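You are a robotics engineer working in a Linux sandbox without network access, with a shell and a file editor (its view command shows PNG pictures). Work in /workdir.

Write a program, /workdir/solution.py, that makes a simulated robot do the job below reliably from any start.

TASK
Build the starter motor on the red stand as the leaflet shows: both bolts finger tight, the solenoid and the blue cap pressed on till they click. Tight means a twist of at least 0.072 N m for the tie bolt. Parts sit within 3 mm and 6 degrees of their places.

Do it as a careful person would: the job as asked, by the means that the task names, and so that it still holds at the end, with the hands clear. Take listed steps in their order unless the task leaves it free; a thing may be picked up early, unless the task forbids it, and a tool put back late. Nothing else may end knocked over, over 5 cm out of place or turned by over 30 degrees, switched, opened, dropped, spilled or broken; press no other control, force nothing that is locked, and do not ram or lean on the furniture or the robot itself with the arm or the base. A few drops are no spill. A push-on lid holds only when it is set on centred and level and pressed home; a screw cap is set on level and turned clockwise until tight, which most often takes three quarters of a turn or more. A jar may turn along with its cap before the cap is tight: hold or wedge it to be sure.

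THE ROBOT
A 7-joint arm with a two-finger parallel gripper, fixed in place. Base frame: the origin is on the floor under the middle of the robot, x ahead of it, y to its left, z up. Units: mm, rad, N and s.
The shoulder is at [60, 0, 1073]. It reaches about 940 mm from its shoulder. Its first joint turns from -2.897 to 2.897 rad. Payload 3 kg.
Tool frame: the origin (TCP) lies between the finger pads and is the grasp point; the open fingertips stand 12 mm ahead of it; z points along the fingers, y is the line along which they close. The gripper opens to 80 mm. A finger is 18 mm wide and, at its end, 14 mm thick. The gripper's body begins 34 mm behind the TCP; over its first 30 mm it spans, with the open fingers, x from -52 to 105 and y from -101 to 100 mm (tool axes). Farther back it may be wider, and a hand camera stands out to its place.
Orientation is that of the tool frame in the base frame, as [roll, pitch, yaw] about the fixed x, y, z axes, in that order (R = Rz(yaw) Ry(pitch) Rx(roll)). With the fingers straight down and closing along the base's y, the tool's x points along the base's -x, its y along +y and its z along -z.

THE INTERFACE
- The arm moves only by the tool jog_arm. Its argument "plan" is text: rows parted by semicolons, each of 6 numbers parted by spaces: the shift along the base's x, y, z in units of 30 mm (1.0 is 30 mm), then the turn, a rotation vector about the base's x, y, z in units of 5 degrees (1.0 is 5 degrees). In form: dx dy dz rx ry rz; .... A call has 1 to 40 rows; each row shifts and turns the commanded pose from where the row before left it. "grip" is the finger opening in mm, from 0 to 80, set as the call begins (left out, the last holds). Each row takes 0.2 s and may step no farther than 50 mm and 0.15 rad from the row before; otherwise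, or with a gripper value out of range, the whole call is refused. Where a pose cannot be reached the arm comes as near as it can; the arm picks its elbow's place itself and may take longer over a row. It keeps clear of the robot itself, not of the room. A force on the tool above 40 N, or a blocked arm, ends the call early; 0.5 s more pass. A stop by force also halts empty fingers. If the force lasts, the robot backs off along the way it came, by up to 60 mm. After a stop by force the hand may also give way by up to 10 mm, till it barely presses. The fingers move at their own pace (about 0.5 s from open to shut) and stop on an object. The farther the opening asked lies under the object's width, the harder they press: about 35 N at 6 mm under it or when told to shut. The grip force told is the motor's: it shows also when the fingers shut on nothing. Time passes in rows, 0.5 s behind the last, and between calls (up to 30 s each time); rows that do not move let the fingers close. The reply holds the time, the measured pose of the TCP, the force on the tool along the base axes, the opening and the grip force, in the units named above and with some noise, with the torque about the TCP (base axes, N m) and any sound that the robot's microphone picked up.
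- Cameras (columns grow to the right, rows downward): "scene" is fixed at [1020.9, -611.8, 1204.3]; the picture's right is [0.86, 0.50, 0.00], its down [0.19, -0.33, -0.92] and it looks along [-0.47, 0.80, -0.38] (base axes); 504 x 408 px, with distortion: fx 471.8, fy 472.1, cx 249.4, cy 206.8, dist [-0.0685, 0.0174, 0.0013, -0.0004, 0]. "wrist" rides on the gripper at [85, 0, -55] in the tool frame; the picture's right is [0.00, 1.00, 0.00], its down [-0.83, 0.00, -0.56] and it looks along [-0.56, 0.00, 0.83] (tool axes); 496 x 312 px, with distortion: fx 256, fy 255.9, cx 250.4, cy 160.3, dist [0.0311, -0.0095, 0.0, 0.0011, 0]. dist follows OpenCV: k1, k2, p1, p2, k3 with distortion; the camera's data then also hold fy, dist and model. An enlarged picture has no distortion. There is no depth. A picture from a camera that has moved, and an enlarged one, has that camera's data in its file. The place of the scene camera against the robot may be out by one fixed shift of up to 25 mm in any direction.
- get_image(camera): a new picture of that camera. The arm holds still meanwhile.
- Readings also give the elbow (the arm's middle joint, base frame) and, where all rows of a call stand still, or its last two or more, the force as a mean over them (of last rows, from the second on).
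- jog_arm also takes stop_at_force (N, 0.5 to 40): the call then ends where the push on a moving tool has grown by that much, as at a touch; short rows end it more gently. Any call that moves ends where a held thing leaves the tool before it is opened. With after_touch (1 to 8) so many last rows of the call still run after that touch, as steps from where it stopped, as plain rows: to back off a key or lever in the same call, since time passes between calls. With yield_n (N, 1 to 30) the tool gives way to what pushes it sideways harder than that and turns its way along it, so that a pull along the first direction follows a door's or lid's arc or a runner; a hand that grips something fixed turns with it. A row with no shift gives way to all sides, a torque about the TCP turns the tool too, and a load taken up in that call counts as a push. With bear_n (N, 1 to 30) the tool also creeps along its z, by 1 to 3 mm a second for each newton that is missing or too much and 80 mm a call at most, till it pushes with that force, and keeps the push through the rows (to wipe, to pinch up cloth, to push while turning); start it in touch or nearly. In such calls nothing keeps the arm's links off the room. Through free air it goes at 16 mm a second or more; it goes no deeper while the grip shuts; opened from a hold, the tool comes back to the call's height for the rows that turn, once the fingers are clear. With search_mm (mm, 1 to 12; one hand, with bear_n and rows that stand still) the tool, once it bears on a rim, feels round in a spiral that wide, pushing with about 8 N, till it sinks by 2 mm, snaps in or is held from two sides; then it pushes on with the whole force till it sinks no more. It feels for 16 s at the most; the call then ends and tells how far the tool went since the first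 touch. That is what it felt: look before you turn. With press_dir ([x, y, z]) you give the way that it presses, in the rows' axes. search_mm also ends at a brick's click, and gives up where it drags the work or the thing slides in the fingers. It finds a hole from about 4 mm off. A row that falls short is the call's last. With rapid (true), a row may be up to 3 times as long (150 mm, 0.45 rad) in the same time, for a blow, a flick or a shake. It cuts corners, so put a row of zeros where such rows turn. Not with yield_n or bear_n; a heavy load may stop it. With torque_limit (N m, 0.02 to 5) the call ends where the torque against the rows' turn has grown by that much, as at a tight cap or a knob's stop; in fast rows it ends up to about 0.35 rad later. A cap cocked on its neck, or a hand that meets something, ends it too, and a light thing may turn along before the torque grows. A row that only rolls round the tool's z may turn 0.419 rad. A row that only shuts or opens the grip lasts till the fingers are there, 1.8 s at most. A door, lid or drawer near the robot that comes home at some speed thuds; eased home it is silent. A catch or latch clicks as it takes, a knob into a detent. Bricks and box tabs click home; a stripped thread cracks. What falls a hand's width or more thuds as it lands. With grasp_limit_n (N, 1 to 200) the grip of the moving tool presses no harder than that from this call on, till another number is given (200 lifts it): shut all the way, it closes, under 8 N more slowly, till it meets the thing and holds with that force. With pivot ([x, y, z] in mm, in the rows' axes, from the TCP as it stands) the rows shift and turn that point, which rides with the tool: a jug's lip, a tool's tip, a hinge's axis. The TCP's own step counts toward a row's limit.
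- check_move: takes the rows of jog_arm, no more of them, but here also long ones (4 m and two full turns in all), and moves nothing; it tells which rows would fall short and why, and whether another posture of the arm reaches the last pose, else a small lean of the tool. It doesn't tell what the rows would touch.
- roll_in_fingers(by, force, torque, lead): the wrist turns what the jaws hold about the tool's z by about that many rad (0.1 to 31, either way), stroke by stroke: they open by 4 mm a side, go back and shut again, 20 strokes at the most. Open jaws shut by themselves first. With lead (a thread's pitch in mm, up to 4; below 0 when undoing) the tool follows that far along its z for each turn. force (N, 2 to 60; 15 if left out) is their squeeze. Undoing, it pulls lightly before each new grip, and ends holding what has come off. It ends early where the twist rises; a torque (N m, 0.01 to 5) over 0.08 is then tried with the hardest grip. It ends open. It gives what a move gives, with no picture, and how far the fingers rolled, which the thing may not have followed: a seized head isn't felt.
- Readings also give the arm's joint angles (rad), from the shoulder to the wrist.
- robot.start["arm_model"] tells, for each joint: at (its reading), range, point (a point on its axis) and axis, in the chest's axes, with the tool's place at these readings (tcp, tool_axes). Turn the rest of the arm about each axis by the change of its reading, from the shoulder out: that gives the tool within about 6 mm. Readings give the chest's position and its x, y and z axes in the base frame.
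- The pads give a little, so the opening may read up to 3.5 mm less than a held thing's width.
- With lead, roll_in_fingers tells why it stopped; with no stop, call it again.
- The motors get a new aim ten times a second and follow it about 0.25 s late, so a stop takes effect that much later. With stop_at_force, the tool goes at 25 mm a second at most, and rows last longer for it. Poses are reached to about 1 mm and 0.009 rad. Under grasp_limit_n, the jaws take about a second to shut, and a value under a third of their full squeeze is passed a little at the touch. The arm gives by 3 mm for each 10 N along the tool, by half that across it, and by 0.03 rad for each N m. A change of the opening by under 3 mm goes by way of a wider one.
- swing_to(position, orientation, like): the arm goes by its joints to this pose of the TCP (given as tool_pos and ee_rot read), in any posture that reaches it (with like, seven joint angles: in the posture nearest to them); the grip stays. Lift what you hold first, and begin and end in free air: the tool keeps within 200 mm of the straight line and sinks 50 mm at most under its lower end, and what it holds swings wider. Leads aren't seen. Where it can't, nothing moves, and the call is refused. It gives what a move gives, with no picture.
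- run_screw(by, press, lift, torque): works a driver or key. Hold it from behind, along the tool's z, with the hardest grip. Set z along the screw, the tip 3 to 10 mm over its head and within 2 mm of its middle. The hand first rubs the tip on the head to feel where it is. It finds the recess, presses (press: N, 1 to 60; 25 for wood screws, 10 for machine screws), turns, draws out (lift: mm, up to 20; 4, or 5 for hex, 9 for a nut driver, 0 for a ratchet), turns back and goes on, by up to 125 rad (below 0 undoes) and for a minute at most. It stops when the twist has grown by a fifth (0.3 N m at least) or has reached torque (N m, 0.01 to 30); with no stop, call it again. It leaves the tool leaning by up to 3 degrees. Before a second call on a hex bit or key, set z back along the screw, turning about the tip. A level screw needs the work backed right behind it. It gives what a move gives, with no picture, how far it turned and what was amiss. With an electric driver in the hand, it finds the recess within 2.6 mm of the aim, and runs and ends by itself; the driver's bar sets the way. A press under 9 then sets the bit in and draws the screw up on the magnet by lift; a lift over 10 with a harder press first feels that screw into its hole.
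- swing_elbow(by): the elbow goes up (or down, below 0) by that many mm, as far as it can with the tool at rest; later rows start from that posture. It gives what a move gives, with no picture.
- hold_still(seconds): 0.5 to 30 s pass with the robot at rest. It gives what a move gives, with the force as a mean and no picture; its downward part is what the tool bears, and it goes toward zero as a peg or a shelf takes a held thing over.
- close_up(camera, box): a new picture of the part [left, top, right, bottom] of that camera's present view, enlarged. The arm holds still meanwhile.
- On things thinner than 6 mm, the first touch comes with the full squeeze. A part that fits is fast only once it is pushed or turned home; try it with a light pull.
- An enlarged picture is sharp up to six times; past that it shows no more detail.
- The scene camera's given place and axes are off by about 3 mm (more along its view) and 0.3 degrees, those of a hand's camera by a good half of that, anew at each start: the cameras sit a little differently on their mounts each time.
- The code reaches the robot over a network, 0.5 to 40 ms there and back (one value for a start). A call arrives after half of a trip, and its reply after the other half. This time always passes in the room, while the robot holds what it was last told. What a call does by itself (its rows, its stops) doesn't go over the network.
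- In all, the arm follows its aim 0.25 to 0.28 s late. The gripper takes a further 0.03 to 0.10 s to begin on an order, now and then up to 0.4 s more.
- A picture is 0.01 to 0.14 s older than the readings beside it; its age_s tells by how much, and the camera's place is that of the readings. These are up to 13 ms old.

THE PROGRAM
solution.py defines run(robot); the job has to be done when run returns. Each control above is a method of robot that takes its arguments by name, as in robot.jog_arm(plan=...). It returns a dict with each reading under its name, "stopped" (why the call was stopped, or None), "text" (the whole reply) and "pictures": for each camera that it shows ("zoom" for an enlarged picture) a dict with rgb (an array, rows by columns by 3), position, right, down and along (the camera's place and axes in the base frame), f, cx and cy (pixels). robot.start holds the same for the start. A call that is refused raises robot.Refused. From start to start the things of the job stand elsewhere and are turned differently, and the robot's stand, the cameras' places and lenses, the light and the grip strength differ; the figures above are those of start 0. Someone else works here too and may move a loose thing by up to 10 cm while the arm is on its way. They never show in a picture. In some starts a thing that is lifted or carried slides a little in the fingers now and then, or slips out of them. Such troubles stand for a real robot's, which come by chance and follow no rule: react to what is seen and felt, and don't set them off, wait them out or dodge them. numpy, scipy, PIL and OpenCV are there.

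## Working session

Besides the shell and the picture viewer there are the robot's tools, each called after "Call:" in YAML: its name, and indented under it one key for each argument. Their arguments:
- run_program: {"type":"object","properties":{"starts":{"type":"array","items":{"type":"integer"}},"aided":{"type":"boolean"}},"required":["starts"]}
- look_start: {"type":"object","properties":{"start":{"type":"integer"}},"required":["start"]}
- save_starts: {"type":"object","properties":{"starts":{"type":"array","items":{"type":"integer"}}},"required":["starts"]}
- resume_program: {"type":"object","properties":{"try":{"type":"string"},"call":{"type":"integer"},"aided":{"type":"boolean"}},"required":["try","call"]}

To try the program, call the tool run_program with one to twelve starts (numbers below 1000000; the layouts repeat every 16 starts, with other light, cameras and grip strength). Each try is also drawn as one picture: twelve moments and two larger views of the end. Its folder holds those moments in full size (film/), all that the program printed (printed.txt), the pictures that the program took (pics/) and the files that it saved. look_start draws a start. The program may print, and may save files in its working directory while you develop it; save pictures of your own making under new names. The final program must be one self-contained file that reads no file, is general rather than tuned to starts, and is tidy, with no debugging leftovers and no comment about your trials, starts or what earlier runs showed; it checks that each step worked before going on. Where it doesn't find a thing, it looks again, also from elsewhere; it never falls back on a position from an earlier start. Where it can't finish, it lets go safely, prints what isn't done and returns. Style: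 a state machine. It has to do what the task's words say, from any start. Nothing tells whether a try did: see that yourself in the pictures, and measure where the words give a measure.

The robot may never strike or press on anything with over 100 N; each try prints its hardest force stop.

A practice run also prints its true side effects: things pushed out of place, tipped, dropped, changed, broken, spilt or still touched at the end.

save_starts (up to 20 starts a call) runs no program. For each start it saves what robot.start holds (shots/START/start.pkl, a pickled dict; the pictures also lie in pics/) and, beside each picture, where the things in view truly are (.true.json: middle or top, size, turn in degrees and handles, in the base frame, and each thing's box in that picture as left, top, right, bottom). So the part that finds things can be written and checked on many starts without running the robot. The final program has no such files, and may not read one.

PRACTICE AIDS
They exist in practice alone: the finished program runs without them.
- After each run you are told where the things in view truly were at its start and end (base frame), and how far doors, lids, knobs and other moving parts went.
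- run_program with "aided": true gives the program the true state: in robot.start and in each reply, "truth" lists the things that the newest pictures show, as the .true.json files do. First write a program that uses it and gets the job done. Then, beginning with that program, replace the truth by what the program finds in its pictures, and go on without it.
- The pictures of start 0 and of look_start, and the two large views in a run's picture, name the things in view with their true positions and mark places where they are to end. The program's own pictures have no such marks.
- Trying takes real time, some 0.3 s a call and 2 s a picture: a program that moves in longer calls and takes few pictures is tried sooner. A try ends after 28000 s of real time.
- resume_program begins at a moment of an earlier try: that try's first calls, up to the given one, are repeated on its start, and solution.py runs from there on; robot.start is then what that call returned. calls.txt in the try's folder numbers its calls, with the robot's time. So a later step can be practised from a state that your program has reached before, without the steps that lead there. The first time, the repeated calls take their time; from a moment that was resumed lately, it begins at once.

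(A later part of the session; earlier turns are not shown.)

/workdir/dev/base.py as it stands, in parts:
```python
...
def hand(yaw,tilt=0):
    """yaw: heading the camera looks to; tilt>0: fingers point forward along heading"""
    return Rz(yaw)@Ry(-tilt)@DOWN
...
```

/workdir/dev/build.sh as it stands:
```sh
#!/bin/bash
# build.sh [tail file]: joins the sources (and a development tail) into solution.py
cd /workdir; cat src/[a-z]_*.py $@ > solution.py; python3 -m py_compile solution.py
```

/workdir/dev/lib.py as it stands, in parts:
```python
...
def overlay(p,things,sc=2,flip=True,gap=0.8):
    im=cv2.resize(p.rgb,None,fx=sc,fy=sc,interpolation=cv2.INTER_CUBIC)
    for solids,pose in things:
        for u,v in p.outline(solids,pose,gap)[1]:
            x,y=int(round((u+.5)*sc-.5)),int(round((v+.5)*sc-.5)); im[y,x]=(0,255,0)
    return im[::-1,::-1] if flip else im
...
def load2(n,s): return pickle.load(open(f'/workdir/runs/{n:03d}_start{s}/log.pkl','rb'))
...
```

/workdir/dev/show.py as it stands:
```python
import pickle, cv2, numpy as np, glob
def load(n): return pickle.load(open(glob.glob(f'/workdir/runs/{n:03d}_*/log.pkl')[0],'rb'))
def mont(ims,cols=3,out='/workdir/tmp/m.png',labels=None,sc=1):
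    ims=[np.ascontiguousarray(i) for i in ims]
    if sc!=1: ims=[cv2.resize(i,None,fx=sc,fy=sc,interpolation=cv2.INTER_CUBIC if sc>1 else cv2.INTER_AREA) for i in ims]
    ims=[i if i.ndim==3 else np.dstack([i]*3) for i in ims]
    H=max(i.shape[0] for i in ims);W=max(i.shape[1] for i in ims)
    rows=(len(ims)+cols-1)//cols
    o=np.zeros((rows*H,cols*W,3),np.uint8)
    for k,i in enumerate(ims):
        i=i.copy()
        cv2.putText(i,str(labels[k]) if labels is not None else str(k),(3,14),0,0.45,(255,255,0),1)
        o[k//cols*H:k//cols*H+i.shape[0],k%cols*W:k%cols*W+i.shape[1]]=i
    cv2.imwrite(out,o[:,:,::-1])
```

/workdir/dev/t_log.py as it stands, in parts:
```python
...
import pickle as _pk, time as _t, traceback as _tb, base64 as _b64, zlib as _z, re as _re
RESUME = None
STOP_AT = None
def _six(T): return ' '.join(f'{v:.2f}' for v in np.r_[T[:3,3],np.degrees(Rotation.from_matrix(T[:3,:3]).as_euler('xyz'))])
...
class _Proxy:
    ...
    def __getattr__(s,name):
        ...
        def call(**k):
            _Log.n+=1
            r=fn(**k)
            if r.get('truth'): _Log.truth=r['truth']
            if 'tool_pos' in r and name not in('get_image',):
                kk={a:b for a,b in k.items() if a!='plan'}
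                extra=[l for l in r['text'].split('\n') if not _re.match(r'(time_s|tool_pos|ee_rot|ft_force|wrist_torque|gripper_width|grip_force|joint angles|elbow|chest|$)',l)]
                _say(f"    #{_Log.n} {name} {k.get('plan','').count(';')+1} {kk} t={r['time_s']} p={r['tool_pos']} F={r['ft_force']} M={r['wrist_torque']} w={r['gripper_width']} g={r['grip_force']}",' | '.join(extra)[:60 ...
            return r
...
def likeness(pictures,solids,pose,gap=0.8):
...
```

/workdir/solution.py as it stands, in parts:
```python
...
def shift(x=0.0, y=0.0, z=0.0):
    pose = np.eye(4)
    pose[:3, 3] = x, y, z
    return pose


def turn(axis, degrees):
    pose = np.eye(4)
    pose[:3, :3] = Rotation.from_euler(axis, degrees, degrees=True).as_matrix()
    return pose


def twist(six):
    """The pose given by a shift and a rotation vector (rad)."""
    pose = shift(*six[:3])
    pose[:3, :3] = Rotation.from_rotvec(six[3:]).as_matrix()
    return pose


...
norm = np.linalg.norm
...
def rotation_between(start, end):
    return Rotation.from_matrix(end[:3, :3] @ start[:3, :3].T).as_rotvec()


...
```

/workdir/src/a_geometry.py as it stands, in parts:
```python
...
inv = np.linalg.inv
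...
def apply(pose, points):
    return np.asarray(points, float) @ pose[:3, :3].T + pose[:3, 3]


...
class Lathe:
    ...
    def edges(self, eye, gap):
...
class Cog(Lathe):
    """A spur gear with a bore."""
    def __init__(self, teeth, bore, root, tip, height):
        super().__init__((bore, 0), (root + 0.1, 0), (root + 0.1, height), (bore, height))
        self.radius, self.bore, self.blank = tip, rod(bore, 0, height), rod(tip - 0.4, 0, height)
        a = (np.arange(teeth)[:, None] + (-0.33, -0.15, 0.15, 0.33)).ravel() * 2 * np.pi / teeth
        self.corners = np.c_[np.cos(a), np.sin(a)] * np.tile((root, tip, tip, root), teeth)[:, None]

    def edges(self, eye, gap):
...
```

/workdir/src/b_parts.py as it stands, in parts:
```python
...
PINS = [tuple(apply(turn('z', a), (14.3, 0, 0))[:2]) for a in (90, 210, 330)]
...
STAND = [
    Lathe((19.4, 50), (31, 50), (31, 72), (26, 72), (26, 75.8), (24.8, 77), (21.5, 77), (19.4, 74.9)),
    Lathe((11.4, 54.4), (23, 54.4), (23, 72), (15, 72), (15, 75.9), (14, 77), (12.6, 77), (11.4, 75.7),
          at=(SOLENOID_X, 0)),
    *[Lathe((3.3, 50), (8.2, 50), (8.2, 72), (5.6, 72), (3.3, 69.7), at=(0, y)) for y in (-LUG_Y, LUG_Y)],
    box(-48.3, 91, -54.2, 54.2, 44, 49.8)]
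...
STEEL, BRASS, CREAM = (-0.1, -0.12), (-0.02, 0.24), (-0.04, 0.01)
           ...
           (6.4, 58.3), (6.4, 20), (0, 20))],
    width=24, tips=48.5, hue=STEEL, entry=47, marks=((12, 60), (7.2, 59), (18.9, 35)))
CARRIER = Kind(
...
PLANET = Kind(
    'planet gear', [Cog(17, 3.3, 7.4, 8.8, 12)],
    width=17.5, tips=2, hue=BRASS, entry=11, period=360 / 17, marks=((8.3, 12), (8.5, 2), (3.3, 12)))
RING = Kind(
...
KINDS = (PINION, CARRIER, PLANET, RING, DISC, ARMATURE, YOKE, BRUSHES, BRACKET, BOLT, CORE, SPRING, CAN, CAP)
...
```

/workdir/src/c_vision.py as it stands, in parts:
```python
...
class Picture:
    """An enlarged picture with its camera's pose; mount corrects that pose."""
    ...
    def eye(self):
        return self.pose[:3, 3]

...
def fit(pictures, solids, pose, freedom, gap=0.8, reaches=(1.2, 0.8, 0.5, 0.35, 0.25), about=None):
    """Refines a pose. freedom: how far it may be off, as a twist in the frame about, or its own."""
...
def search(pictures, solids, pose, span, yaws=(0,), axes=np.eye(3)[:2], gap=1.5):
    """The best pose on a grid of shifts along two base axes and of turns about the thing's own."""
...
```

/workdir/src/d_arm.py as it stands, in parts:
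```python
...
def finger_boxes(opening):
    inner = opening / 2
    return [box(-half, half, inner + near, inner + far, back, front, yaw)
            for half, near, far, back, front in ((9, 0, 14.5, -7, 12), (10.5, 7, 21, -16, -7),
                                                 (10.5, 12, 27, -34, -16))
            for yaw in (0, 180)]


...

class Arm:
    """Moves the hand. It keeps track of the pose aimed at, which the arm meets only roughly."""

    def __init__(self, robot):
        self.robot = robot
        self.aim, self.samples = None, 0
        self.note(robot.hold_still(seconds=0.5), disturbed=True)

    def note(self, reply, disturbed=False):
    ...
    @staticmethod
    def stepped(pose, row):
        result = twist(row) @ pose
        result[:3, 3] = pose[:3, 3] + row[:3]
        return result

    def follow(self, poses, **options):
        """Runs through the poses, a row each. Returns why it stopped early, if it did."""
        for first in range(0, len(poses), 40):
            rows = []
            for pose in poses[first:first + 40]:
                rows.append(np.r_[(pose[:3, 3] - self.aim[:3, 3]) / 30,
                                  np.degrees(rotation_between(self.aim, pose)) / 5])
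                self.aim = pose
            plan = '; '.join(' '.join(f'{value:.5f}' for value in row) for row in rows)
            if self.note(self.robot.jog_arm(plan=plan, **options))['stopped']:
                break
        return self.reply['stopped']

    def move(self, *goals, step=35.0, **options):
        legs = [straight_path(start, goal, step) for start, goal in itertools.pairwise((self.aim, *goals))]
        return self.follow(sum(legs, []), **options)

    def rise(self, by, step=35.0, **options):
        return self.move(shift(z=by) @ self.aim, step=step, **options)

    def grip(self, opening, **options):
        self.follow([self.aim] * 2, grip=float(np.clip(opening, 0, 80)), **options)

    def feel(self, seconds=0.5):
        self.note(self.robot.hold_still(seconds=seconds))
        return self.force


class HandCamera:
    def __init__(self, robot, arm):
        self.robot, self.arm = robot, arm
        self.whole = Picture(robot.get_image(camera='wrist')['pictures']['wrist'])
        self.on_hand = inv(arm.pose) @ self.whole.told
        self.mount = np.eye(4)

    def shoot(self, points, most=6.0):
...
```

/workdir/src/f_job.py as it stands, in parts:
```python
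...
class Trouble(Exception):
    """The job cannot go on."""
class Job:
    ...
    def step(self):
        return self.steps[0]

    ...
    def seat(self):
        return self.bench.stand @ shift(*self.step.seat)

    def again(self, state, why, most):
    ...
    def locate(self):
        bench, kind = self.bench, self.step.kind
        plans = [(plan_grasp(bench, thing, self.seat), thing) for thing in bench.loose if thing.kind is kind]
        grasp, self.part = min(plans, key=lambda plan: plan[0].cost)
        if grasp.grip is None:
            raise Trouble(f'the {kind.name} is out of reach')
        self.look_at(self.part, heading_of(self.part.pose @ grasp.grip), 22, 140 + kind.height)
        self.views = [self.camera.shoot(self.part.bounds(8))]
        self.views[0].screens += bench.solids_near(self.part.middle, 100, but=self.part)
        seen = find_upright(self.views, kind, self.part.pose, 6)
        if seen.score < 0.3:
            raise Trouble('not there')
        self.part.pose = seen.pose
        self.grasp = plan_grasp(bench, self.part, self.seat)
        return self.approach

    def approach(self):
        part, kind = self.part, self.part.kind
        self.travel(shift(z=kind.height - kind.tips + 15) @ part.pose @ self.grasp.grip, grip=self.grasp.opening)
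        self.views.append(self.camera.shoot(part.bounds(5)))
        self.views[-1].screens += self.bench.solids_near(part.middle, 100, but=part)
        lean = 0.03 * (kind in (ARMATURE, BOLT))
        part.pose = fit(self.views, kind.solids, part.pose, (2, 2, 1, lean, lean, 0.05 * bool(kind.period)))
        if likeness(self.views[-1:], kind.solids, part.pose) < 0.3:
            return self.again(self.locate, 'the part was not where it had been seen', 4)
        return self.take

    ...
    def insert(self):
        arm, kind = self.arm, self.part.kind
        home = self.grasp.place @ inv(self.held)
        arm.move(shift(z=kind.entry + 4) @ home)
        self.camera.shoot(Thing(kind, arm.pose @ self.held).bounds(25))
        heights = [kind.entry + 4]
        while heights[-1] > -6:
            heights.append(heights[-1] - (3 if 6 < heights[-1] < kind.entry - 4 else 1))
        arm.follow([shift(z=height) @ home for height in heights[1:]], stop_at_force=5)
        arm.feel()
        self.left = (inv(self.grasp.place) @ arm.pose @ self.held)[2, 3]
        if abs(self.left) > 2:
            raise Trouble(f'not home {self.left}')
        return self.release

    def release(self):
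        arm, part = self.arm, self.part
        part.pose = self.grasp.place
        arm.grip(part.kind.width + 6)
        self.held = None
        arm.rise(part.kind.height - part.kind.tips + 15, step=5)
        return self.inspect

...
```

```bash
cd /workdir; tail -n +20 runs/009_start3/log.txt | cut -c1-330
cat > dev/v.py <<'E'
"""v.py RUN START pic numbers... [-r raw] : pictures with fitted outlines"""
from lib import *
def pics(run,start):
    D=load2(run,start); out=[]
    for d in D['pics']:
        T=d['told']; p=Picture(dict(rgb=cv2.imdecode(d['jpg'],1),f=d['f'],cx=d['middle'][0],cy=d['middle'][1],position=T[:3,3],right=T[:3,0],down=T[:3,1],along=T[:3,2]),inv(T)@d['pose'],[(finger_boxes(d['w']),d['hand'])] if d['hand'] is not None else [])
        p.d=d; out.append(p)
    return D,out
KN={k.name:k for k in KINDS}
def sol(n): return KN[n].solids if n in KN else STAND
if __name__=='__main__':
    a=sys.argv[1:]; raw='-r' in a; big='-b' in a; a=[int(x) for x in a if x not in('-r','-b')]
    D,P=pics(a[0],a[1]); sel=a[2:]
    ims=[overlay(P[i],[] if raw else [(sol(n),T) for n,T in P[i].d['fits'][-1:]],2 if big else 1,gap=1.2) for i in sel]
    mont(ims,min(len(ims),2 if big else 3 if len(ims)<10 else 4),labels=[f"{i} {P[i].d['state']}" for i in sel])
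E
cd dev; python3 v.py 9 3 6 7 8 9
```

```text
    #40 jog_arm 7 {} t=49.4 p=[568.6, 179.0, 1112.1] F=[0.0, 0.7, 0.6] M=[0.04, -0.01, 0.02] w=80.0 g=0.0 joints allow a turn about the tool's z of: [2.094, -3.665]
    #44 jog_arm 7 {} t=51.4 p=[595.9, 50.8, 1111.0] F=[-0.2, 0.2, -0.5] M=[-0.02, -0.02, 0.01] w=80.0 g=0.1 joints allow a turn about the tool's z of: [2.094, -3.665]
    #48 jog_arm 7 {} t=53.4 p=[592.6, -79.5, 1111.4] F=[-0.3, -0.9, -0.4] M=[0.02, -0.01, 0.0] w=80.0 g=0.1 joints allow a turn about the tool's z of: [2.094, -3.665]
LOCATE pinion drive call=49 cpu=54 real=84
    #50 jog_arm 27 {'grip': 80} t=89.3 p=[477.5, 637.1, 896.6] F=[0.6, -0.1, 0.1] M=[-0.01, 0.05, 0.01] w=80.0 g=0.0 joints allow a turn about the tool's z of: [3.142, -2.793]
  see [6] 0.71 stand[-121.47 106.59 -0.00 0.00 0.00 -0.00] 
APPROACH pinion drive call=51 cpu=55 real=96
  grasp cost 4.5 tilt 10 open 38
    #52 jog_arm 13 {'grip': 38} t=93.2 p=[479.9, 630.6, 829.4] F=[-0.4, 0.5, 0.0] M=[-0.02, -0.04, 0.02] w=38.4 g=0.0 joints allow a turn about the tool's z of: [3.491, -2.793]
  see [7] 0.43 stand[-121.80 106.57 -0.87 -0.00 0.00 -0.00] 
TAKE pinion drive call=53 cpu=56 real=98
    #54 jog_arm 10 {'stop_at_force': 5} t=96.1 p=[480.9, 631.1, 802.4] F=[-0.1, 0.3, 0.1] M=[-0.01, -0.01, 0.01] w=38.4 g=0.1 joints allow a turn about the tool's z of: [3.491, -2.793]
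    #55 jog_arm 2 {'grip': 0.0} t=97.2 p=[480.7, 631.1, 802.5] F=[-1.0, -1.1, 0.2] M=[-0.02, 0.0, 0.02] w=23.5 g=32.0 mean force: [-0.43, -0.4, 0.23] | joints allow a turn about the tool's z of: [3.491, -2.793]
  see [8] 0.70 stand[-121.81 106.31 -0.93 0.02 0.20 0.01] grip[0.06 0.57 0.75 0.00 -0.40 0.02]
    #57 jog_arm 2 {} t=98.5 p=[480.8, 630.5, 808.1] F=[0.5, 0.1, -1.7] M=[-0.02, 0.0, 0.02] w=23.5 g=32.0 joints allow a turn about the tool's z of: [3.491, -2.793]
CARRY pinion drive call=57 cpu=56 real=102
    #58 jog_arm 25 {} t=104.0 p=[492.8, 468.9, 892.1] F=[-0.5, -0.6, -2.0] M=[-0.02, 0.0, 0.0] w=23.5 g=31.9 joints allow a turn about the tool's z of: [3.142, -3.84]
  see [9] 0.70 stand[1.65 0.61 88.81 -0.13 -0.05 -44.79] grip[0.11 0.50 0.59 -0.02 -0.52 0.02]
INSERT pinion drive call=59 cpu=56 real=107
    #60 jog_arm 1 {} t=105.0 p=[491.6, 468.1, 883.5] F=[0.6, -1.2, -1.9] M=[-0.03, -0.02, -0.01] w=23.5 g=32.3 joints allow a turn about the tool's z of: [3.142, -3.84]
    #62 jog_arm 33 {'stop_at_force': 5} t=108.9 p=[492.1, 468.1, 858.9] F=[-1.1, 0.0, -2.3] M=[0.01, 0.0, -0.01] w=23.5 g=32.5 joints allow a turn about the tool's z of: [3.142, -3.84] | stopped in row 17: the force on the tool changed by as much as was asked; the commanded pose now lies on the row's line, as far along as the to
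    #63 hold_still 1 {'seconds': 0.5} t=109.9 p=[492.0, 468.2, 858.7] F=[-0.6, -0.4, -2.1] M=[-0.01, 0.01, 0.03] w=23.5 g=31.7 mean force: [-0.13, 0.22, -1.77]
END left=17 call=63 cpu=56 real=112
```

View /workdir/tmp/m.png

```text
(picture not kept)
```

```bash
cd /workdir; grep '#62' runs/009_start3/log.txt | cut -c200-; grep -A1 -B8 'see \[0' runs/009_start3/log.txt | cut -c1-150; ls runs/009_start3 runs/009_start3/pics | tail -12
```

```text
ow 17: the force on the tool changed by as much as was asked; the commanded pose now lies on the row's line, as far along as the tool got
    #4 jog_arm 12 {'grip': 80} t=4.0 p=[457.4, 444.9, 1069.7] F=[0.1, 0.4, -0.6] M=[0.02, -0.03, -0.01] w=80.0 g=0.1 joints allow a turn about the too
CALIBRATE pinion drive call=5 cpu=1 real=3
    #6 jog_arm 5 {} t=5.7 p=[500.2, 452.3, 1024.8] F=[-0.1, -0.3, 0.7] M=[-0.02, -0.01, -0.01] w=80.0 g=0.0 joints allow a turn about the tool's z of:
    #8 jog_arm 18 {} t=9.9 p=[503.8, 455.3, 930.0] F=[-0.5, 0.1, 0.1] M=[-0.04, 0.01, 0.0] w=80.0 g=0.1 joints allow a turn about the tool's z of: [0.
    #10 jog_arm 20 {} t=14.4 p=[423.6, 374.2, 970.0] F=[0.8, -0.5, 0.9] M=[-0.01, 0.01, 0.01] w=80.0 g=0.0 joints allow a turn about the tool's z of: 
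    #12 jog_arm 8 {} t=16.6 p=[514.9, 468.4, 892.3] F=[0.5, 0.5, -0.6] M=[-0.03, 0.01, 0.0] w=80.0 g=0.1 joints allow a turn about the tool's z of: [2
    #14 jog_arm 16 {} t=20.3 p=[502.0, 455.0, 930.0] F=[-0.2, -0.2, 0.2] M=[0.01, 0.05, 0.01] w=80.0 g=0.0 joints allow a turn about the tool's z of: 
    #16 jog_arm 19 {} t=24.7 p=[484.4, 442.9, 928.3] F=[-0.2, -0.4, 1.1] M=[0.01, -0.03, -0.01] w=80.0 g=0.0 joints allow a turn about the tool's z of
  see [0, 1, 2, 3, 4, 5] 0.76 stand[0.62 1.51 0.80 0.00 0.00 0.71] 
SURVEY pinion drive call=17 cpu=6 real=20
056_zoom.json
056_zoom.png
059_zoom.json
059_zoom.png
061_zoom.json
061_zoom.png
065_zoom.json
065_zoom.png
069_zoom.json
069_zoom.png
071_zoom.json
071_zoom.png
```

```bash
cd /workdir/src; python3 - <<'E'
s=open('d_arm.py').read()
a=s.index("class Arm:"); b=s.index("    def move(self")
s=s[:a]+'''def stepped(pose, row):
    """The pose after a shift along the base axes and a turn about them."""
    result = twist(row) @ pose
    result[:3, 3] = pose[:3, 3] + row[:3]
    return result


def row_between(start, end):
    return np.r_[end[:3, 3] - start[:3, 3], rotation_between(start, end)]


def nearest_on_path(poses, pose):
    between = [stepped(start, share * row_between(start, end))
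               for start, end in itertools.pairwise(poses) for share in np.linspace(0, 1, 11)]
    return min(between, key=lambda other: norm(row_between(other, pose) * (1, 1, 1, 50, 50, 50)))


class Arm:
    """Moves the hand. It keeps track of the pose aimed at, which the arm meets only roughly."""

    def __init__(self, robot):
        self.robot = robot
        self.aim, self.samples = None, 0
        self.note(robot.hold_still(seconds=0.5), disturbed=True)

    def note(self, reply, path=(), disturbed=False):
        self.reply = reply
        self.pose = shift(*reply['tool_pos']) @ turn('xyz', np.degrees(reply['ee_rot']))
        self.force = np.array(reply['ft_force'])
        self.opening = reply['gripper_width']
        if reply['stopped'] and "row's line" in reply['text'] and path:
            self.aim = nearest_on_path(path, self.pose)
        elif disturbed or reply['stopped'] or norm(self.pose[:3, 3] - self.aim[:3, 3]) > 15:
            self.aim, self.samples = self.pose.copy(), 0
        elif norm(self.force) < 5:
            self.samples = min(self.samples + 1, 12)
            self.aim = stepped(self.aim, row_between(self.aim, self.pose) / self.samples)
        return reply['stopped']

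    def follow(self, poses, **options):
        """Runs through the poses, a row each. Returns why it stopped early, if it did."""
        for first in range(0, len(poses), 40):
            path = [self.aim, *poses[first:first + 40]]
            rows = [row_between(*pair) / np.repeat((30, np.radians(5)), 3) for pair in itertools.pairwise(path)]
            plan = '; '.join(' '.join(f'{value:.5f}' for value in row) for row in rows)
            self.aim = path[-1]
            if self.note(self.robot.jog_arm(plan=plan, **options), path):
                break
        return self.reply['stopped']

'''+s[b:]
open('d_arm.py','w').write(s)
s=open('f_job.py').read()
a=s.index("        heights = [kind.entry + 4]"); b=s.index("    def release")
s=s[:a]+'''        left = kind.entry + 4
        while True:
            heights = [left]
            while heights[-1] > -12:
                heights.append(heights[-1] - (3 if 6 < heights[-1] < kind.entry - 4 else 1))
            arm.follow([shift(z=height) @ home for height in heights[1:]], stop_at_force=8)
            before, left = left, arm.pose[2, 3] - home[2, 3]
            if before - left < 0.7:
                break
        print(kind.name, 'left', round(left, 1))
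        if abs(left) > 7:
            raise Trouble(f'not home {left}')
        self.grasp.place = shift(z=left) @ self.grasp.place
        return self.release

'''+s[b:]
open('f_job.py','w').write(s)
s=open('b_parts.py').read()
s=s.replace("tips=48.5, hue=STEEL, entry=47","tips=48.5, hue=STEEL, entry=47")
open('b_parts.py','w').write(s)
s=open('../dev/t_log.py').read()
s=s.replace("joint angles|elbow","joint angles|joints allow|elbow").replace("' | '.join(extra)[:600]","' | '.join(extra).replace('the force on the tool changed by as much as was asked; the commanded pose now lies on the row\\'s line, as far along as the tool got','TOUCH')[:600]")
s=s.replace("STOP_AT = None","STOP_AT = ('release',6)")
open('../dev/t_log.py','w').write(s)
E
cat > ../dev/resume.py <<'E'
"""resume.py RUN START CALL [state] [stopstate stepsleft]: builds solution.py that goes on from that snapshot"""
import sys,pickle,zlib,base64,subprocess,glob
run,start,call=map(int,sys.argv[1:4]); st=sys.argv[4] if len(sys.argv)>4 and sys.argv[4]!='-' else None
d=pickle.load(open(glob.glob(f'/workdir/runs/{run:03d}_start{start}*/log.pkl')[0],'rb'))['snaps'][call]
subprocess.run('/workdir/dev/build.sh dev/t_log.py',shell=True)
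s=open('/workdir/solution.py').read()
s=s.replace('RESUME = None',f'RESUME = ({call},{base64.b64encode(zlib.compress(pickle.dumps(d)))!r},{st!r})')
if len(sys.argv)>5: s=s.replace('STOP_AT = None',f'STOP_AT = ({sys.argv[5]!r},{sys.argv[6]})')
open('/workdir/solution.py','w').write(s); print(d['state'],d['steps'])
E
cd ..; dev/build.sh dev/t_log.py
```

```text
(no output)
```

Call:
run_program:
  starts: [3]

```text
start 3: the program ran to its end; ended at 162 s after 89 calls; force stops 0; side effects: none; picture: runs/010_start3/film.png
truly, at the start (base frame, mm): pinion drive middle [481.0, 631.0, 770.0], turned 116.0 degrees; planet carrier middle [353.0, 402.0, 772.0], turned 96.0 degrees; planet gear middle [288.0, 515.0, 746.0], turned 59.0 degrees; planet gear middle [344.0, 480.0, 746.0], turned -13.0 degrees; planet gear middle [238.0, 531.0, 746.0], turned 47.0 degrees; ring gear middle [459.0, 328.0, 762.0], turned 19.0 degrees; bearing disc middle [787.0, 332.0, 746.0], turned 79.0 degrees; rewound armature middle [335.0, 717.0, 822.0], turned -45.0 degrees; field yoke middle [705.0, 411.0, 774.0], turned 107.0 degrees; brush ring middle [723.0, 36.0, 748.0], turned 132.0 degrees; rear bracket middle [585.0, 573.0, 754.0], turned -86.0 degrees; solenoid core middle [563.0, 309.0, 768.0], turned -146.0 degrees; return spring middle [368.0, 642.0, 802.0], turned -33.0 degrees; tie bolt middle [376.0, 679.0, 818.0], turned -45.0 degrees; tie bolt middle [410.0, 645.0, 818.0], turned -45.0 degrees; solenoid can middle [688.0, 152.0, 781.0], turned 114.0 degrees
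truly, at the end (base frame, mm): planet carrier middle [492.0, 471.0, 816.0], turned 75.0 degrees; planet gear middle [288.0, 515.0, 746.0], turned 59.0 degrees; planet gear middle [344.0, 480.0, 746.0], turned -13.0 degrees; planet gear middle [238.0, 531.0, 746.0], turned 47.0 degrees; ring gear middle [459.0, 328.0, 762.0], turned 19.0 degrees; bearing disc middle [787.0, 332.0, 746.0], turned 79.0 degrees; rewound armature middle [335.0, 717.0, 822.0], turned -45.0 degrees; field yoke middle [705.0, 411.0, 774.0], turned 107.0 degrees; brush ring middle [723.0, 36.0, 748.0], turned 132.0 degrees; rear bracket middle [585.0, 573.0, 754.0], turned -86.0 degrees; solenoid core middle [563.0, 309.0, 768.0], turned -146.0 degrees; tie bolt middle [376.0, 679.0, 818.0], turned -45.0 degrees; solenoid can middle [688.0, 152.0, 781.0], turned 114.0 degrees; dust cap middle [629.0, 287.0, 747.0], turned 90.0 degrees
pinion drive left -0.0
planet carrier left -0.5
Not done: not there
```

```bash
cd /workdir; grep -A100 'INSERT pinion' runs/010_start3/log.txt | cut -c1-190; cd dev; python3 v.py 10 3 10 11 12 13 14 15 16 17 18
```

```text
INSERT pinion drive call=59 cpu=60 real=102
    #60 jog_arm 1 {} t=109.2 p=[491.2, 470.9, 879.9] F=[0.5, -0.5, -2.0] M=[-0.02, -0.01, 0.0] w=23.0 g=32.1 
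    #62 jog_arm 39 {'stop_at_force': 8} t=116.3 p=[491.1, 470.0, 829.3] F=[0.8, -1.4, 0.3] M=[-0.03, -0.01, -0.02] w=23.0 g=31.9 stopped in row 33: TOUCH
    #63 jog_arm 12 {'stop_at_force': 8} t=118.1 p=[491.0, 469.8, 829.3] F=[-0.7, -0.4, 1.3] M=[-0.01, 0.01, 0.01] w=23.0 g=31.9 stopped in row 6: TOUCH
RELEASE pinion drive call=63 cpu=60 real=110
    #64 jog_arm 2 {'grip': 30.0} t=119.3 p=[490.2, 470.1, 829.4] F=[0.6, -0.4, 0.1] M=[0.0, 0.02, 0.0] w=30.2 g=0.0 mean force: [0.06, 0.06, 0.28]
    #65 jog_arm 6 {} t=121.0 p=[491.4, 470.4, 854.7] F=[0.4, 0.3, -0.2] M=[0.02, -0.02, -0.01] w=30.2 g=0.0 
INSPECT pinion drive call=65 cpu=60 real=111
    #67 jog_arm 13 {'grip': 80} t=124.2 p=[474.0, 483.8, 885.4] F=[0.4, -0.5, -0.1] M=[0.01, 0.02, -0.03] w=79.8 g=0.2 
  see [10, 11] 0.68 stand[0.03 -0.16 28.91 0.25 0.05 75.00] 
LOCATE planet carrier call=68 cpu=61 real=113
    #69 jog_arm 15 {'grip': 80} t=128.1 p=[356.1, 408.2, 900.0] F=[-0.3, -0.2, 0.2] M=[0.03, 0.0, -0.02] w=79.8 g=0.1 
  see [12] 0.66 stand[-49.15 -147.67 0.00 0.00 -0.00 21.25] 
APPROACH planet carrier call=70 cpu=62 real=115
  grasp cost 0.0 tilt 0 open 56
    #71 jog_arm 6 {'grip': 56} t=130.7 p=[352.2, 401.8, 830.6] F=[0.0, -0.1, -1.3] M=[-0.04, -0.02, 0.04] w=55.5 g=0.1 
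  see [13] 0.36 stand[-49.43 -147.45 -0.29 -0.00 -0.00 21.23] 
TAKE planet carrier call=72 cpu=62 real=117
    #73 jog_arm 13 {'stop_at_force': 5} t=134.2 p=[351.5, 400.3, 791.0] F=[-0.3, 0.4, 0.3] M=[-0.03, 0.01, 0.01] w=55.5 g=0.1 
    #74 jog_arm 2 {'grip': 0.0} t=135.8 p=[351.4, 400.3, 790.9] F=[0.1, 0.9, 0.1] M=[0.0, -0.02, 0.01] w=41.1 g=32.2 mean force: [0.12, -0.11, 0.06]
  see [14] 0.56 stand[-49.41 -147.93 -0.46 0.01 -0.01 21.30] grip[-0.25 0.44 -0.84 0.10 -0.13 -0.03]
    #76 jog_arm 2 {} t=137.0 p=[351.2, 401.1, 796.8] F=[-0.7, 0.0, -1.7] M=[0.0, 0.0, -0.01] w=41.1 g=32.7 
CARRY planet carrier call=76 cpu=62 real=120
    #77 jog_arm 15 {} t=140.6 p=[491.5, 469.0, 892.5] F=[-0.6, -0.4, -2.0] M=[0.0, 0.0, -0.01] w=41.1 g=31.7 
  see [15] 0.54 stand[1.40 -0.14 101.02 0.28 -0.19 0.31] grip[0.02 0.36 -0.72 0.10 -0.28 -0.19]
INSERT planet carrier call=78 cpu=63 real=122
    #79 jog_arm 1 {} t=141.8 p=[491.9, 469.1, 886.1] F=[-0.2, -0.6, -0.5] M=[0.02, 0.03, -0.02] w=41.1 g=32.1 
    #81 jog_arm 39 {'stop_at_force': 8} t=148.7 p=[490.3, 469.7, 835.0] F=[-0.9, -0.1, 0.3] M=[0.0, -0.01, 0.01] w=41.1 g=31.8 stopped in row 32: TOUCH
    #82 jog_arm 12 {'stop_at_force': 8} t=150.2 p=[490.4, 469.7, 835.0] F=[-1.0, 0.1, 0.4] M=[0.03, 0.0, 0.02] w=41.1 g=32.6 stopped in row 5: TOUCH
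RELEASE planet carrier call=82 cpu=63 real=128
    #83 jog_arm 2 {'grip': 48.0} t=151.3 p=[491.6, 469.4, 835.0] F=[-0.6, 0.5, 0.7] M=[-0.03, 0.01, 0.01] w=48.0 g=0.2 mean force: [0.04, -0.11, -0.05]
    #84 jog_arm 8 {} t=153.5 p=[491.3, 469.9, 874.1] F=[-0.2, 1.2, -0.5] M=[-0.03, 0.0, 0.03] w=48.0 g=0.0 
INSPECT planet carrier call=84 cpu=63 real=129
    #86 jog_arm 13 {'grip': 80} t=156.6 p=[488.3, 489.5, 904.3] F=[-0.2, -0.1, -0.7] M=[-0.04, 0.01, -0.01] w=80.0 g=0.0 
  see [16, 17] 0.67 stand[0.26 0.48 43.12 0.24 -0.05 0.01] 
LOCATE planet gear call=87 cpu=63 real=132
    #88 jog_arm 18 {'grip': 80} t=162.0 p=[241.8, 556.4, 825.0] F=[-0.2, -0.1, -0.6] M=[0.0, 0.0, 0.0] w=80.0 g=0.1 
  see [18] 0.09 stand[-221.60 -137.39 -0.00 0.00 -0.00 44.84] 
END left=15 call=89 cpu=64 real=135
```

View /workdir/tmp/m.png

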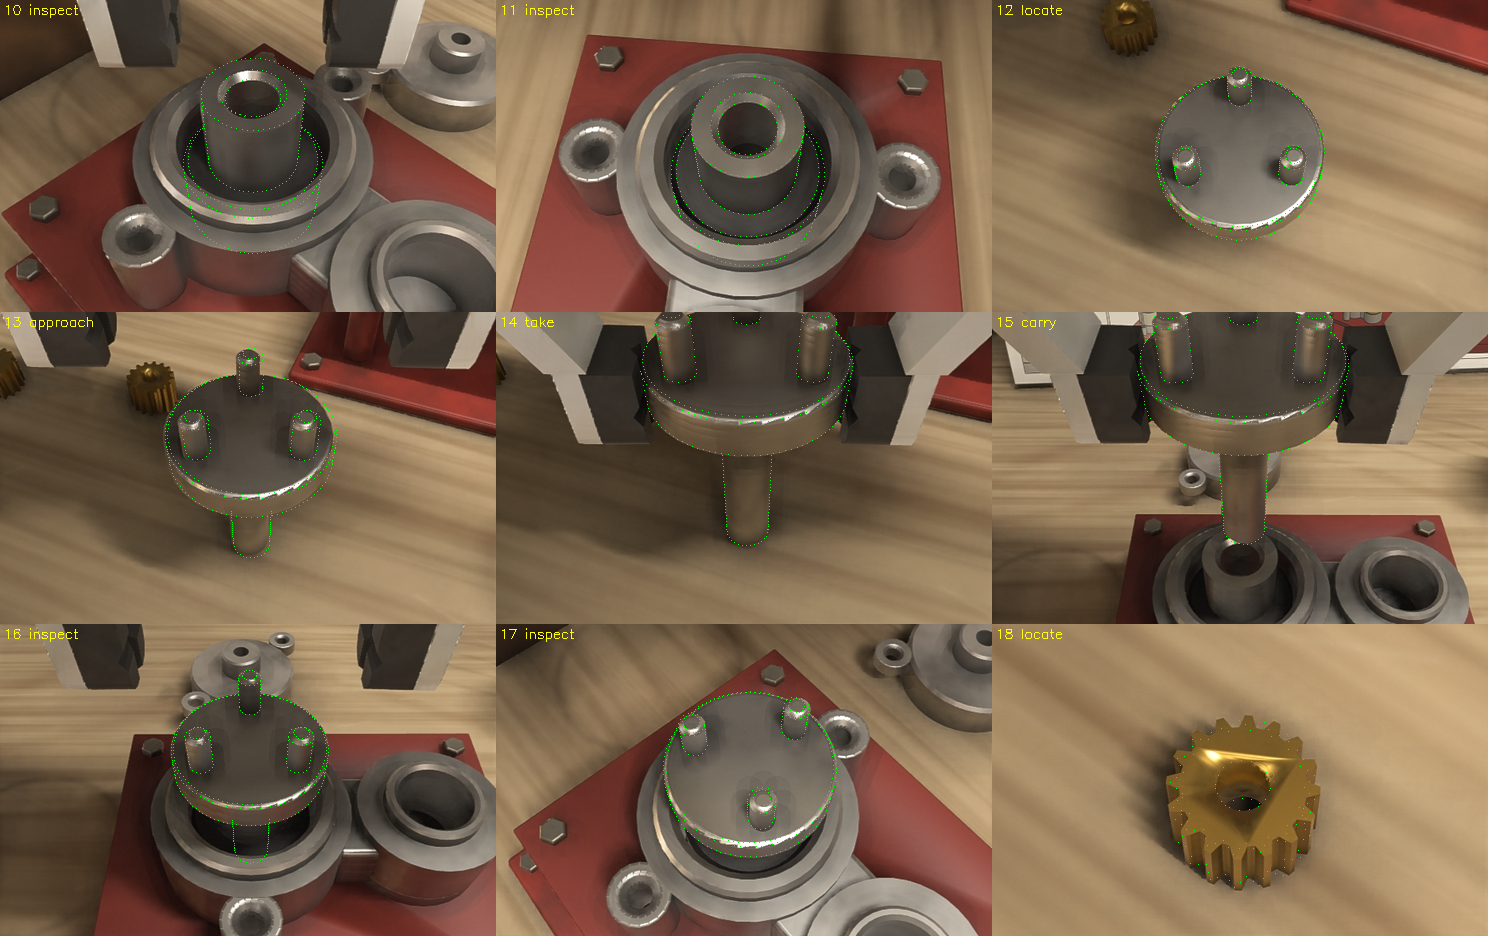

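```bash
cd /workdir/dev; cat > t1.py <<'E'
from v import *
D,P=pics(10,3); p=P[18]; T=p.d['fits'][-1][1]
best=[]
for dz in (-1,0):
  for y in np.arange(0,21,1.5):
    q=search([p],PLANET.solids,shift(z=dz)@T@turn('z',y),1.5,gap=0.8)
    q=fit([p],PLANET.solids,q,(2,2,0,0,0,.05),0.8,(0.4,.25))
    best.append((likeness([p],PLANET.solids,q),dz,y,q))
best.sort(key=lambda b:-b[0]); print([(round(b[0],2),b[1],b[2]) for b in best[:5]],six(inv(T)@best[0][3]))
e=np.hypot(*p.edges.transpose(2,0,1))
c=lambda im: im[250:850,450:1050]
mont([c(overlay(p,[(PLANET.solids,T)],3,gap=.3)),c(overlay(p,[(PLANET.solids,best[0][3])],3,gap=.3)),c(cv2.resize((e*255).astype(np.uint8),None,fx=3,fy=3)[::-1,::-1])],3)
E
python3 t1.py
```

```text
[(np.float64(0.14), 0, np.float64(7.5)), (np.float64(0.14), 0, np.float64(0.0)), (np.float64(0.13), -1, np.float64(7.5)), (np.float64(0.12), -1, np.float64(6.0)), (np.float64(0.12), -1, np.float64(0.0))] [-0.83  0.4  -0.   -0.   -0.    7.61]
```

View /workdir/tmp/m.png

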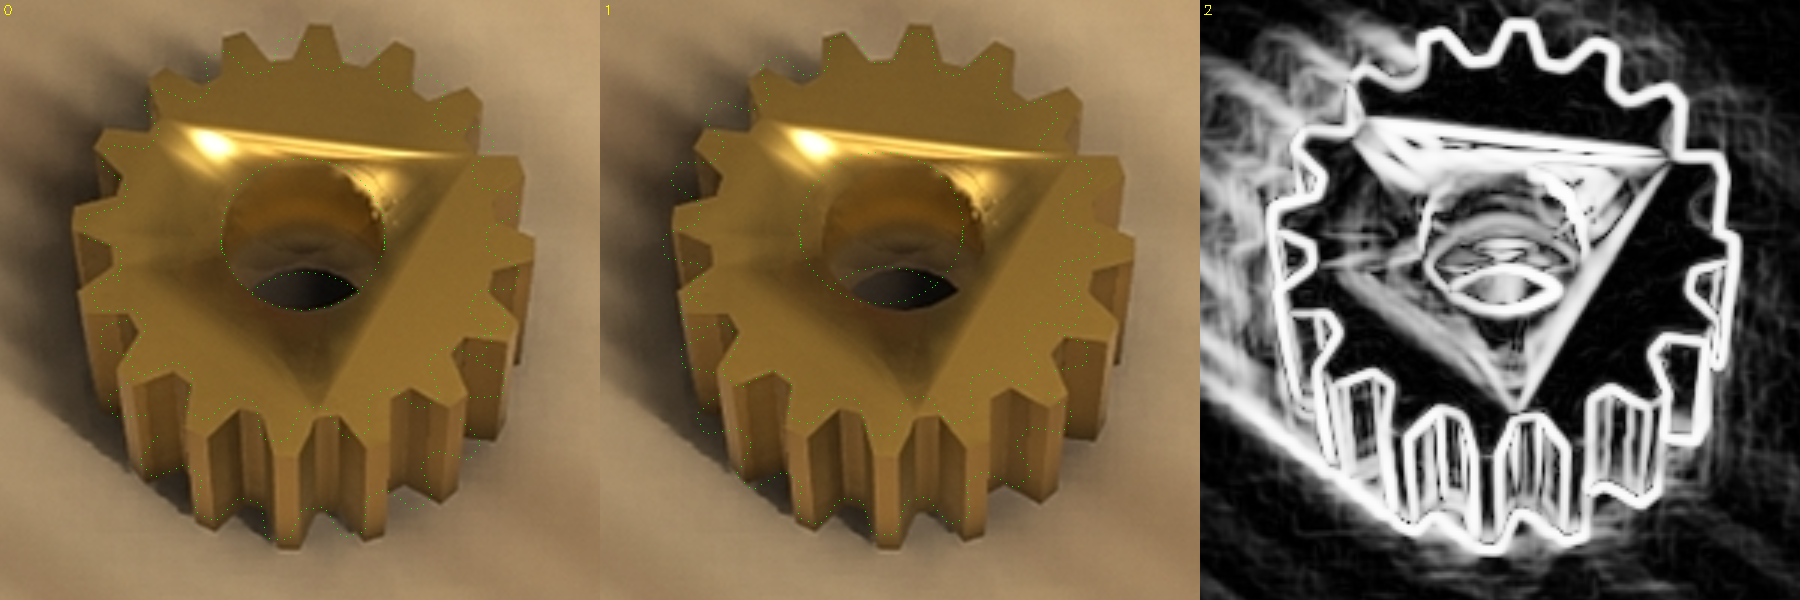

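```bash
cd /workdir/dev; cat > t1.py <<'E'
from v import *
D,P=pics(10,3); p=P[18]; T=shift(z=-.6)@p.d['fits'][-1][1]
def mk(root,tip,a0,a1):
    c=Cog(16,3.3,root,tip,12); a=(np.arange(16)[:,None]+(-a0,-a1,a1,a0)).ravel()*np.pi/8
    c.corners=np.c_[np.cos(a),np.sin(a)]*np.tile((root,tip,tip,root),16)[:,None]; return [c]
x=np.array([7.7,9.3,.33,.13]); s=mk(*x)
q=search([p],s,T,1.5,np.arange(0,22,1.5),gap=.8); q=fit([p],s,q,(2,2,0,0,0,.05),0.4,(0.4,.25))
for it in range(3):
    for i,d in enumerate((.05,.05,.01,.01)):
        c=[x+np.eye(4)[i]*d*k for k in range(-4,5)]; x=max(c,key=lambda x:likeness([p],mk(*x),q,.2))
    q=fit([p],mk(*x),q,(2,2,0,0,0,.05),0.4,(0.3,.25)); print(x,likeness([p],mk(*x),q,.4))
E
python3 t1.py
```

```text
[7.85 9.3  0.35 0.12] 0.6410751040673701
[7.85 9.3  0.35 0.11] 0.6407570003107296
[7.85 9.3  0.35 0.11] 0.6405634612837906
```

```bash
cd /workdir/src; python3 - <<'E'
s=open('a_geometry.py').read()
s=s.replace("(-0.33, -0.15, 0.15, 0.33)","(-0.35, -0.12, 0.12, 0.35)")
open('a_geometry.py','w').write(s)
s=open('b_parts.py').read()
s=s.replace("Cog(17, 3.3, 7.4, 8.8, 12)","Cog(16, 3.3, 7.85, 9.3, 12)").replace("width=17.5","width=18.5").replace("period=360 / 17, marks=((8.3, 12), (8.5, 2)","period=22.5, marks=((8.6, 12), (8.8, 2)")
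open('b_parts.py','w').write(s)
s=open('f_job.py').read()
s=s.replace('''        return self.bench.stand @ shift(*self.step.seat)
''','''        seat = self.bench.stand @ shift(*self.step.seat)
        if self.step.kind is PLANET:
            carrier = self.bench.fitted[1].pose
            seat[:3, 3] = min(apply(carrier, [(*pin, 54) for pin in PINS]), key=lambda pin: norm(pin - seat[:3, 3]))
        return seat
''').replace("if seen.score < 0.3:","if seen.score < 0.2:").replace("part.pose) < 0.3:","part.pose) < 0.15:")
open('f_job.py','w').write(s)
E
cd ..; python3 dev/resume.py 10 3 87
```

```text
locate 15
```

Call:
resume_program:
  try: "010_start3"
  call: 87

```text
start 3: the program ran to its end; ended at 183 s after 15 calls; force stops 0; side effects: none; picture: runs/011_start3/film.png
truly, at the start (base frame, mm): pinion drive middle [481.0, 631.0, 770.0], turned 116.0 degrees; planet carrier middle [353.0, 402.0, 772.0], turned 96.0 degrees; planet gear middle [288.0, 515.0, 746.0], turned 59.0 degrees; planet gear middle [344.0, 480.0, 746.0], turned -13.0 degrees; planet gear middle [238.0, 531.0, 746.0], turned 47.0 degrees; ring gear middle [459.0, 328.0, 762.0], turned 19.0 degrees; bearing disc middle [787.0, 332.0, 746.0], turned 79.0 degrees; rewound armature middle [335.0, 717.0, 822.0], turned -45.0 degrees; field yoke middle [705.0, 411.0, 774.0], turned 107.0 degrees; brush ring middle [723.0, 36.0, 748.0], turned 132.0 degrees; rear bracket middle [585.0, 573.0, 754.0], turned -86.0 degrees; solenoid core middle [563.0, 309.0, 768.0], turned -146.0 degrees; return spring middle [368.0, 642.0, 802.0], turned -33.0 degrees; tie bolt middle [376.0, 679.0, 818.0], turned -45.0 degrees; tie bolt middle [410.0, 645.0, 818.0], turned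 -45.0 degrees; solenoid can middle [688.0, 152.0, 781.0], turned 114.0 degrees
truly, at the end (base frame, mm): pinion drive middle [492.0, 471.0, 800.0], turned -165.0 degrees; planet carrier middle [492.0, 471.0, 816.0], turned 75.0 degrees; planet gear middle [397.0, 499.0, 746.0], turned 88.0 degrees; planet gear middle [344.0, 480.0, 746.0], turned -13.0 degrees; planet gear middle [273.0, 484.0, 746.0], turned 46.0 degrees; ring gear middle [459.0, 328.0, 762.0], turned 19.0 degrees; bearing disc middle [787.0, 332.0, 746.0], turned 79.0 degrees; rewound armature middle [335.0, 717.0, 822.0], turned -45.0 degrees; field yoke middle [705.0, 411.0, 774.0], turned 107.0 degrees; brush ring middle [723.0, 36.0, 748.0], turned 132.0 degrees; rear bracket middle [585.0, 573.0, 754.0], turned -86.0 degrees; solenoid core middle [563.0, 309.0, 768.0], turned -146.0 degrees; return spring middle [368.0, 642.0, 802.0], turned -33.0 degrees; tie bolt middle [376.0, 679.0, 818.0], turned -45.0 degrees; tie bolt middle [410.0, 645.0, 818.0], turned -45.0 degrees; solenoid can middle [688.0, 152.0, 781.0], turned 114.0 degrees
Not done: stopped
```

```bash
cd /workdir; cat runs/011_start3/log.txt | cut -c1-290; cd dev; python3 v.py 11 3 0 1 2
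```

```text
    #88 hold_still 1 {'seconds': 0.5} t=157.7 p=[488.3, 489.7, 904.6] F=[0.1, -0.6, 0.0] M=[0.0, 0.01, -0.01] w=79.9 g=0.0 mean force: [-0.1, -0.02, 0.01]
LOCATE planet gear call=89 cpu=0 real=1
    #90 jog_arm 18 {'grip': 80} t=163.2 p=[241.3, 554.8, 825.3] F=[-0.1, -0.3, -0.3] M=[0.01, 0.05, -0.01] w=79.9 g=0.1 
  see [0] 0.63 stand[-221.25 -137.24 -0.00 0.00 -0.00 54.56] 
APPROACH planet gear call=91 cpu=2 real=5
  grasp cost 3.6 tilt 0 open 32.5
    #92 jog_arm 11 {'grip': 32.5} t=166.5 p=[237.4, 530.1, 776.5] F=[-1.1, 0.0, -0.1] M=[-0.01, -0.01, -0.01] w=32.3 g=0.2 
  see [1] 0.00 stand[-221.27 -137.22 -0.07 0.00 -0.00 54.61] 
  AGAIN the part was not where it had been seen
LOCATE planet gear call=93 cpu=2 real=6
    #94 jog_arm 11 {'grip': 80} t=170.6 p=[292.4, 539.8, 825.1] F=[0.5, 0.5, -0.2] M=[-0.03, 0.02, -0.02] w=79.9 g=0.1 
  see [2] 0.62 stand[-174.87 -113.24 -0.00 0.00 -0.00 44.63] 
APPROACH planet gear call=95 cpu=4 real=11
  grasp cost 3.6 tilt 0 open 32.5
    #96 jog_arm 11 {'grip': 32.5} t=174.0 p=[286.8, 514.0, 777.6] F=[0.1, 0.4, -0.2] M=[0.0, -0.02, 0.01] w=32.0 g=0.1 
  see [3] 0.38 stand[-175.18 -112.77 -1.47 0.00 -0.00 44.64] 
TAKE planet gear call=97 cpu=4 real=12
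    #98 jog_arm 9 {'stop_at_force': 5} t=176.4 p=[286.5, 514.9, 752.4] F=[0.5, 2.2, 2.4] M=[0.05, 0.01, -0.01] w=32.0 g=0.0 
    #99 jog_arm 2 {'grip': 0.0} t=177.6 p=[286.9, 514.9, 752.7] F=[1.9, 0.9, 3.5] M=[-0.01, 0.03, 0.01] w=16.7 g=31.7 mean force: [0.66, -0.19, 3.36]
  see [4] 0.17 stand[-175.58 -113.18 -1.53 0.09 -0.03 45.07] grip[0.53 0.32 1.53 0.03 -0.09 -0.45]
    #101 jog_arm 2 {} t=178.6 p=[287.1, 514.5, 757.3] F=[0.7, -0.3, -0.8] M=[-0.01, 0.02, -0.03] w=16.7 g=32.0 
CARRY planet gear call=101 cpu=4 real=15
    #102 jog_arm 18 {} t=182.7 p=[494.5, 482.1, 881.8] F=[0.3, 0.4, 0.2] M=[0.01, 0.01, 0.04] w=0.0 g=24.6 heard: thud | stopped in row 18: the held thing left the tool; the commanded pose is now the measured one
END left=15 call=102 cpu=5 real=17
```

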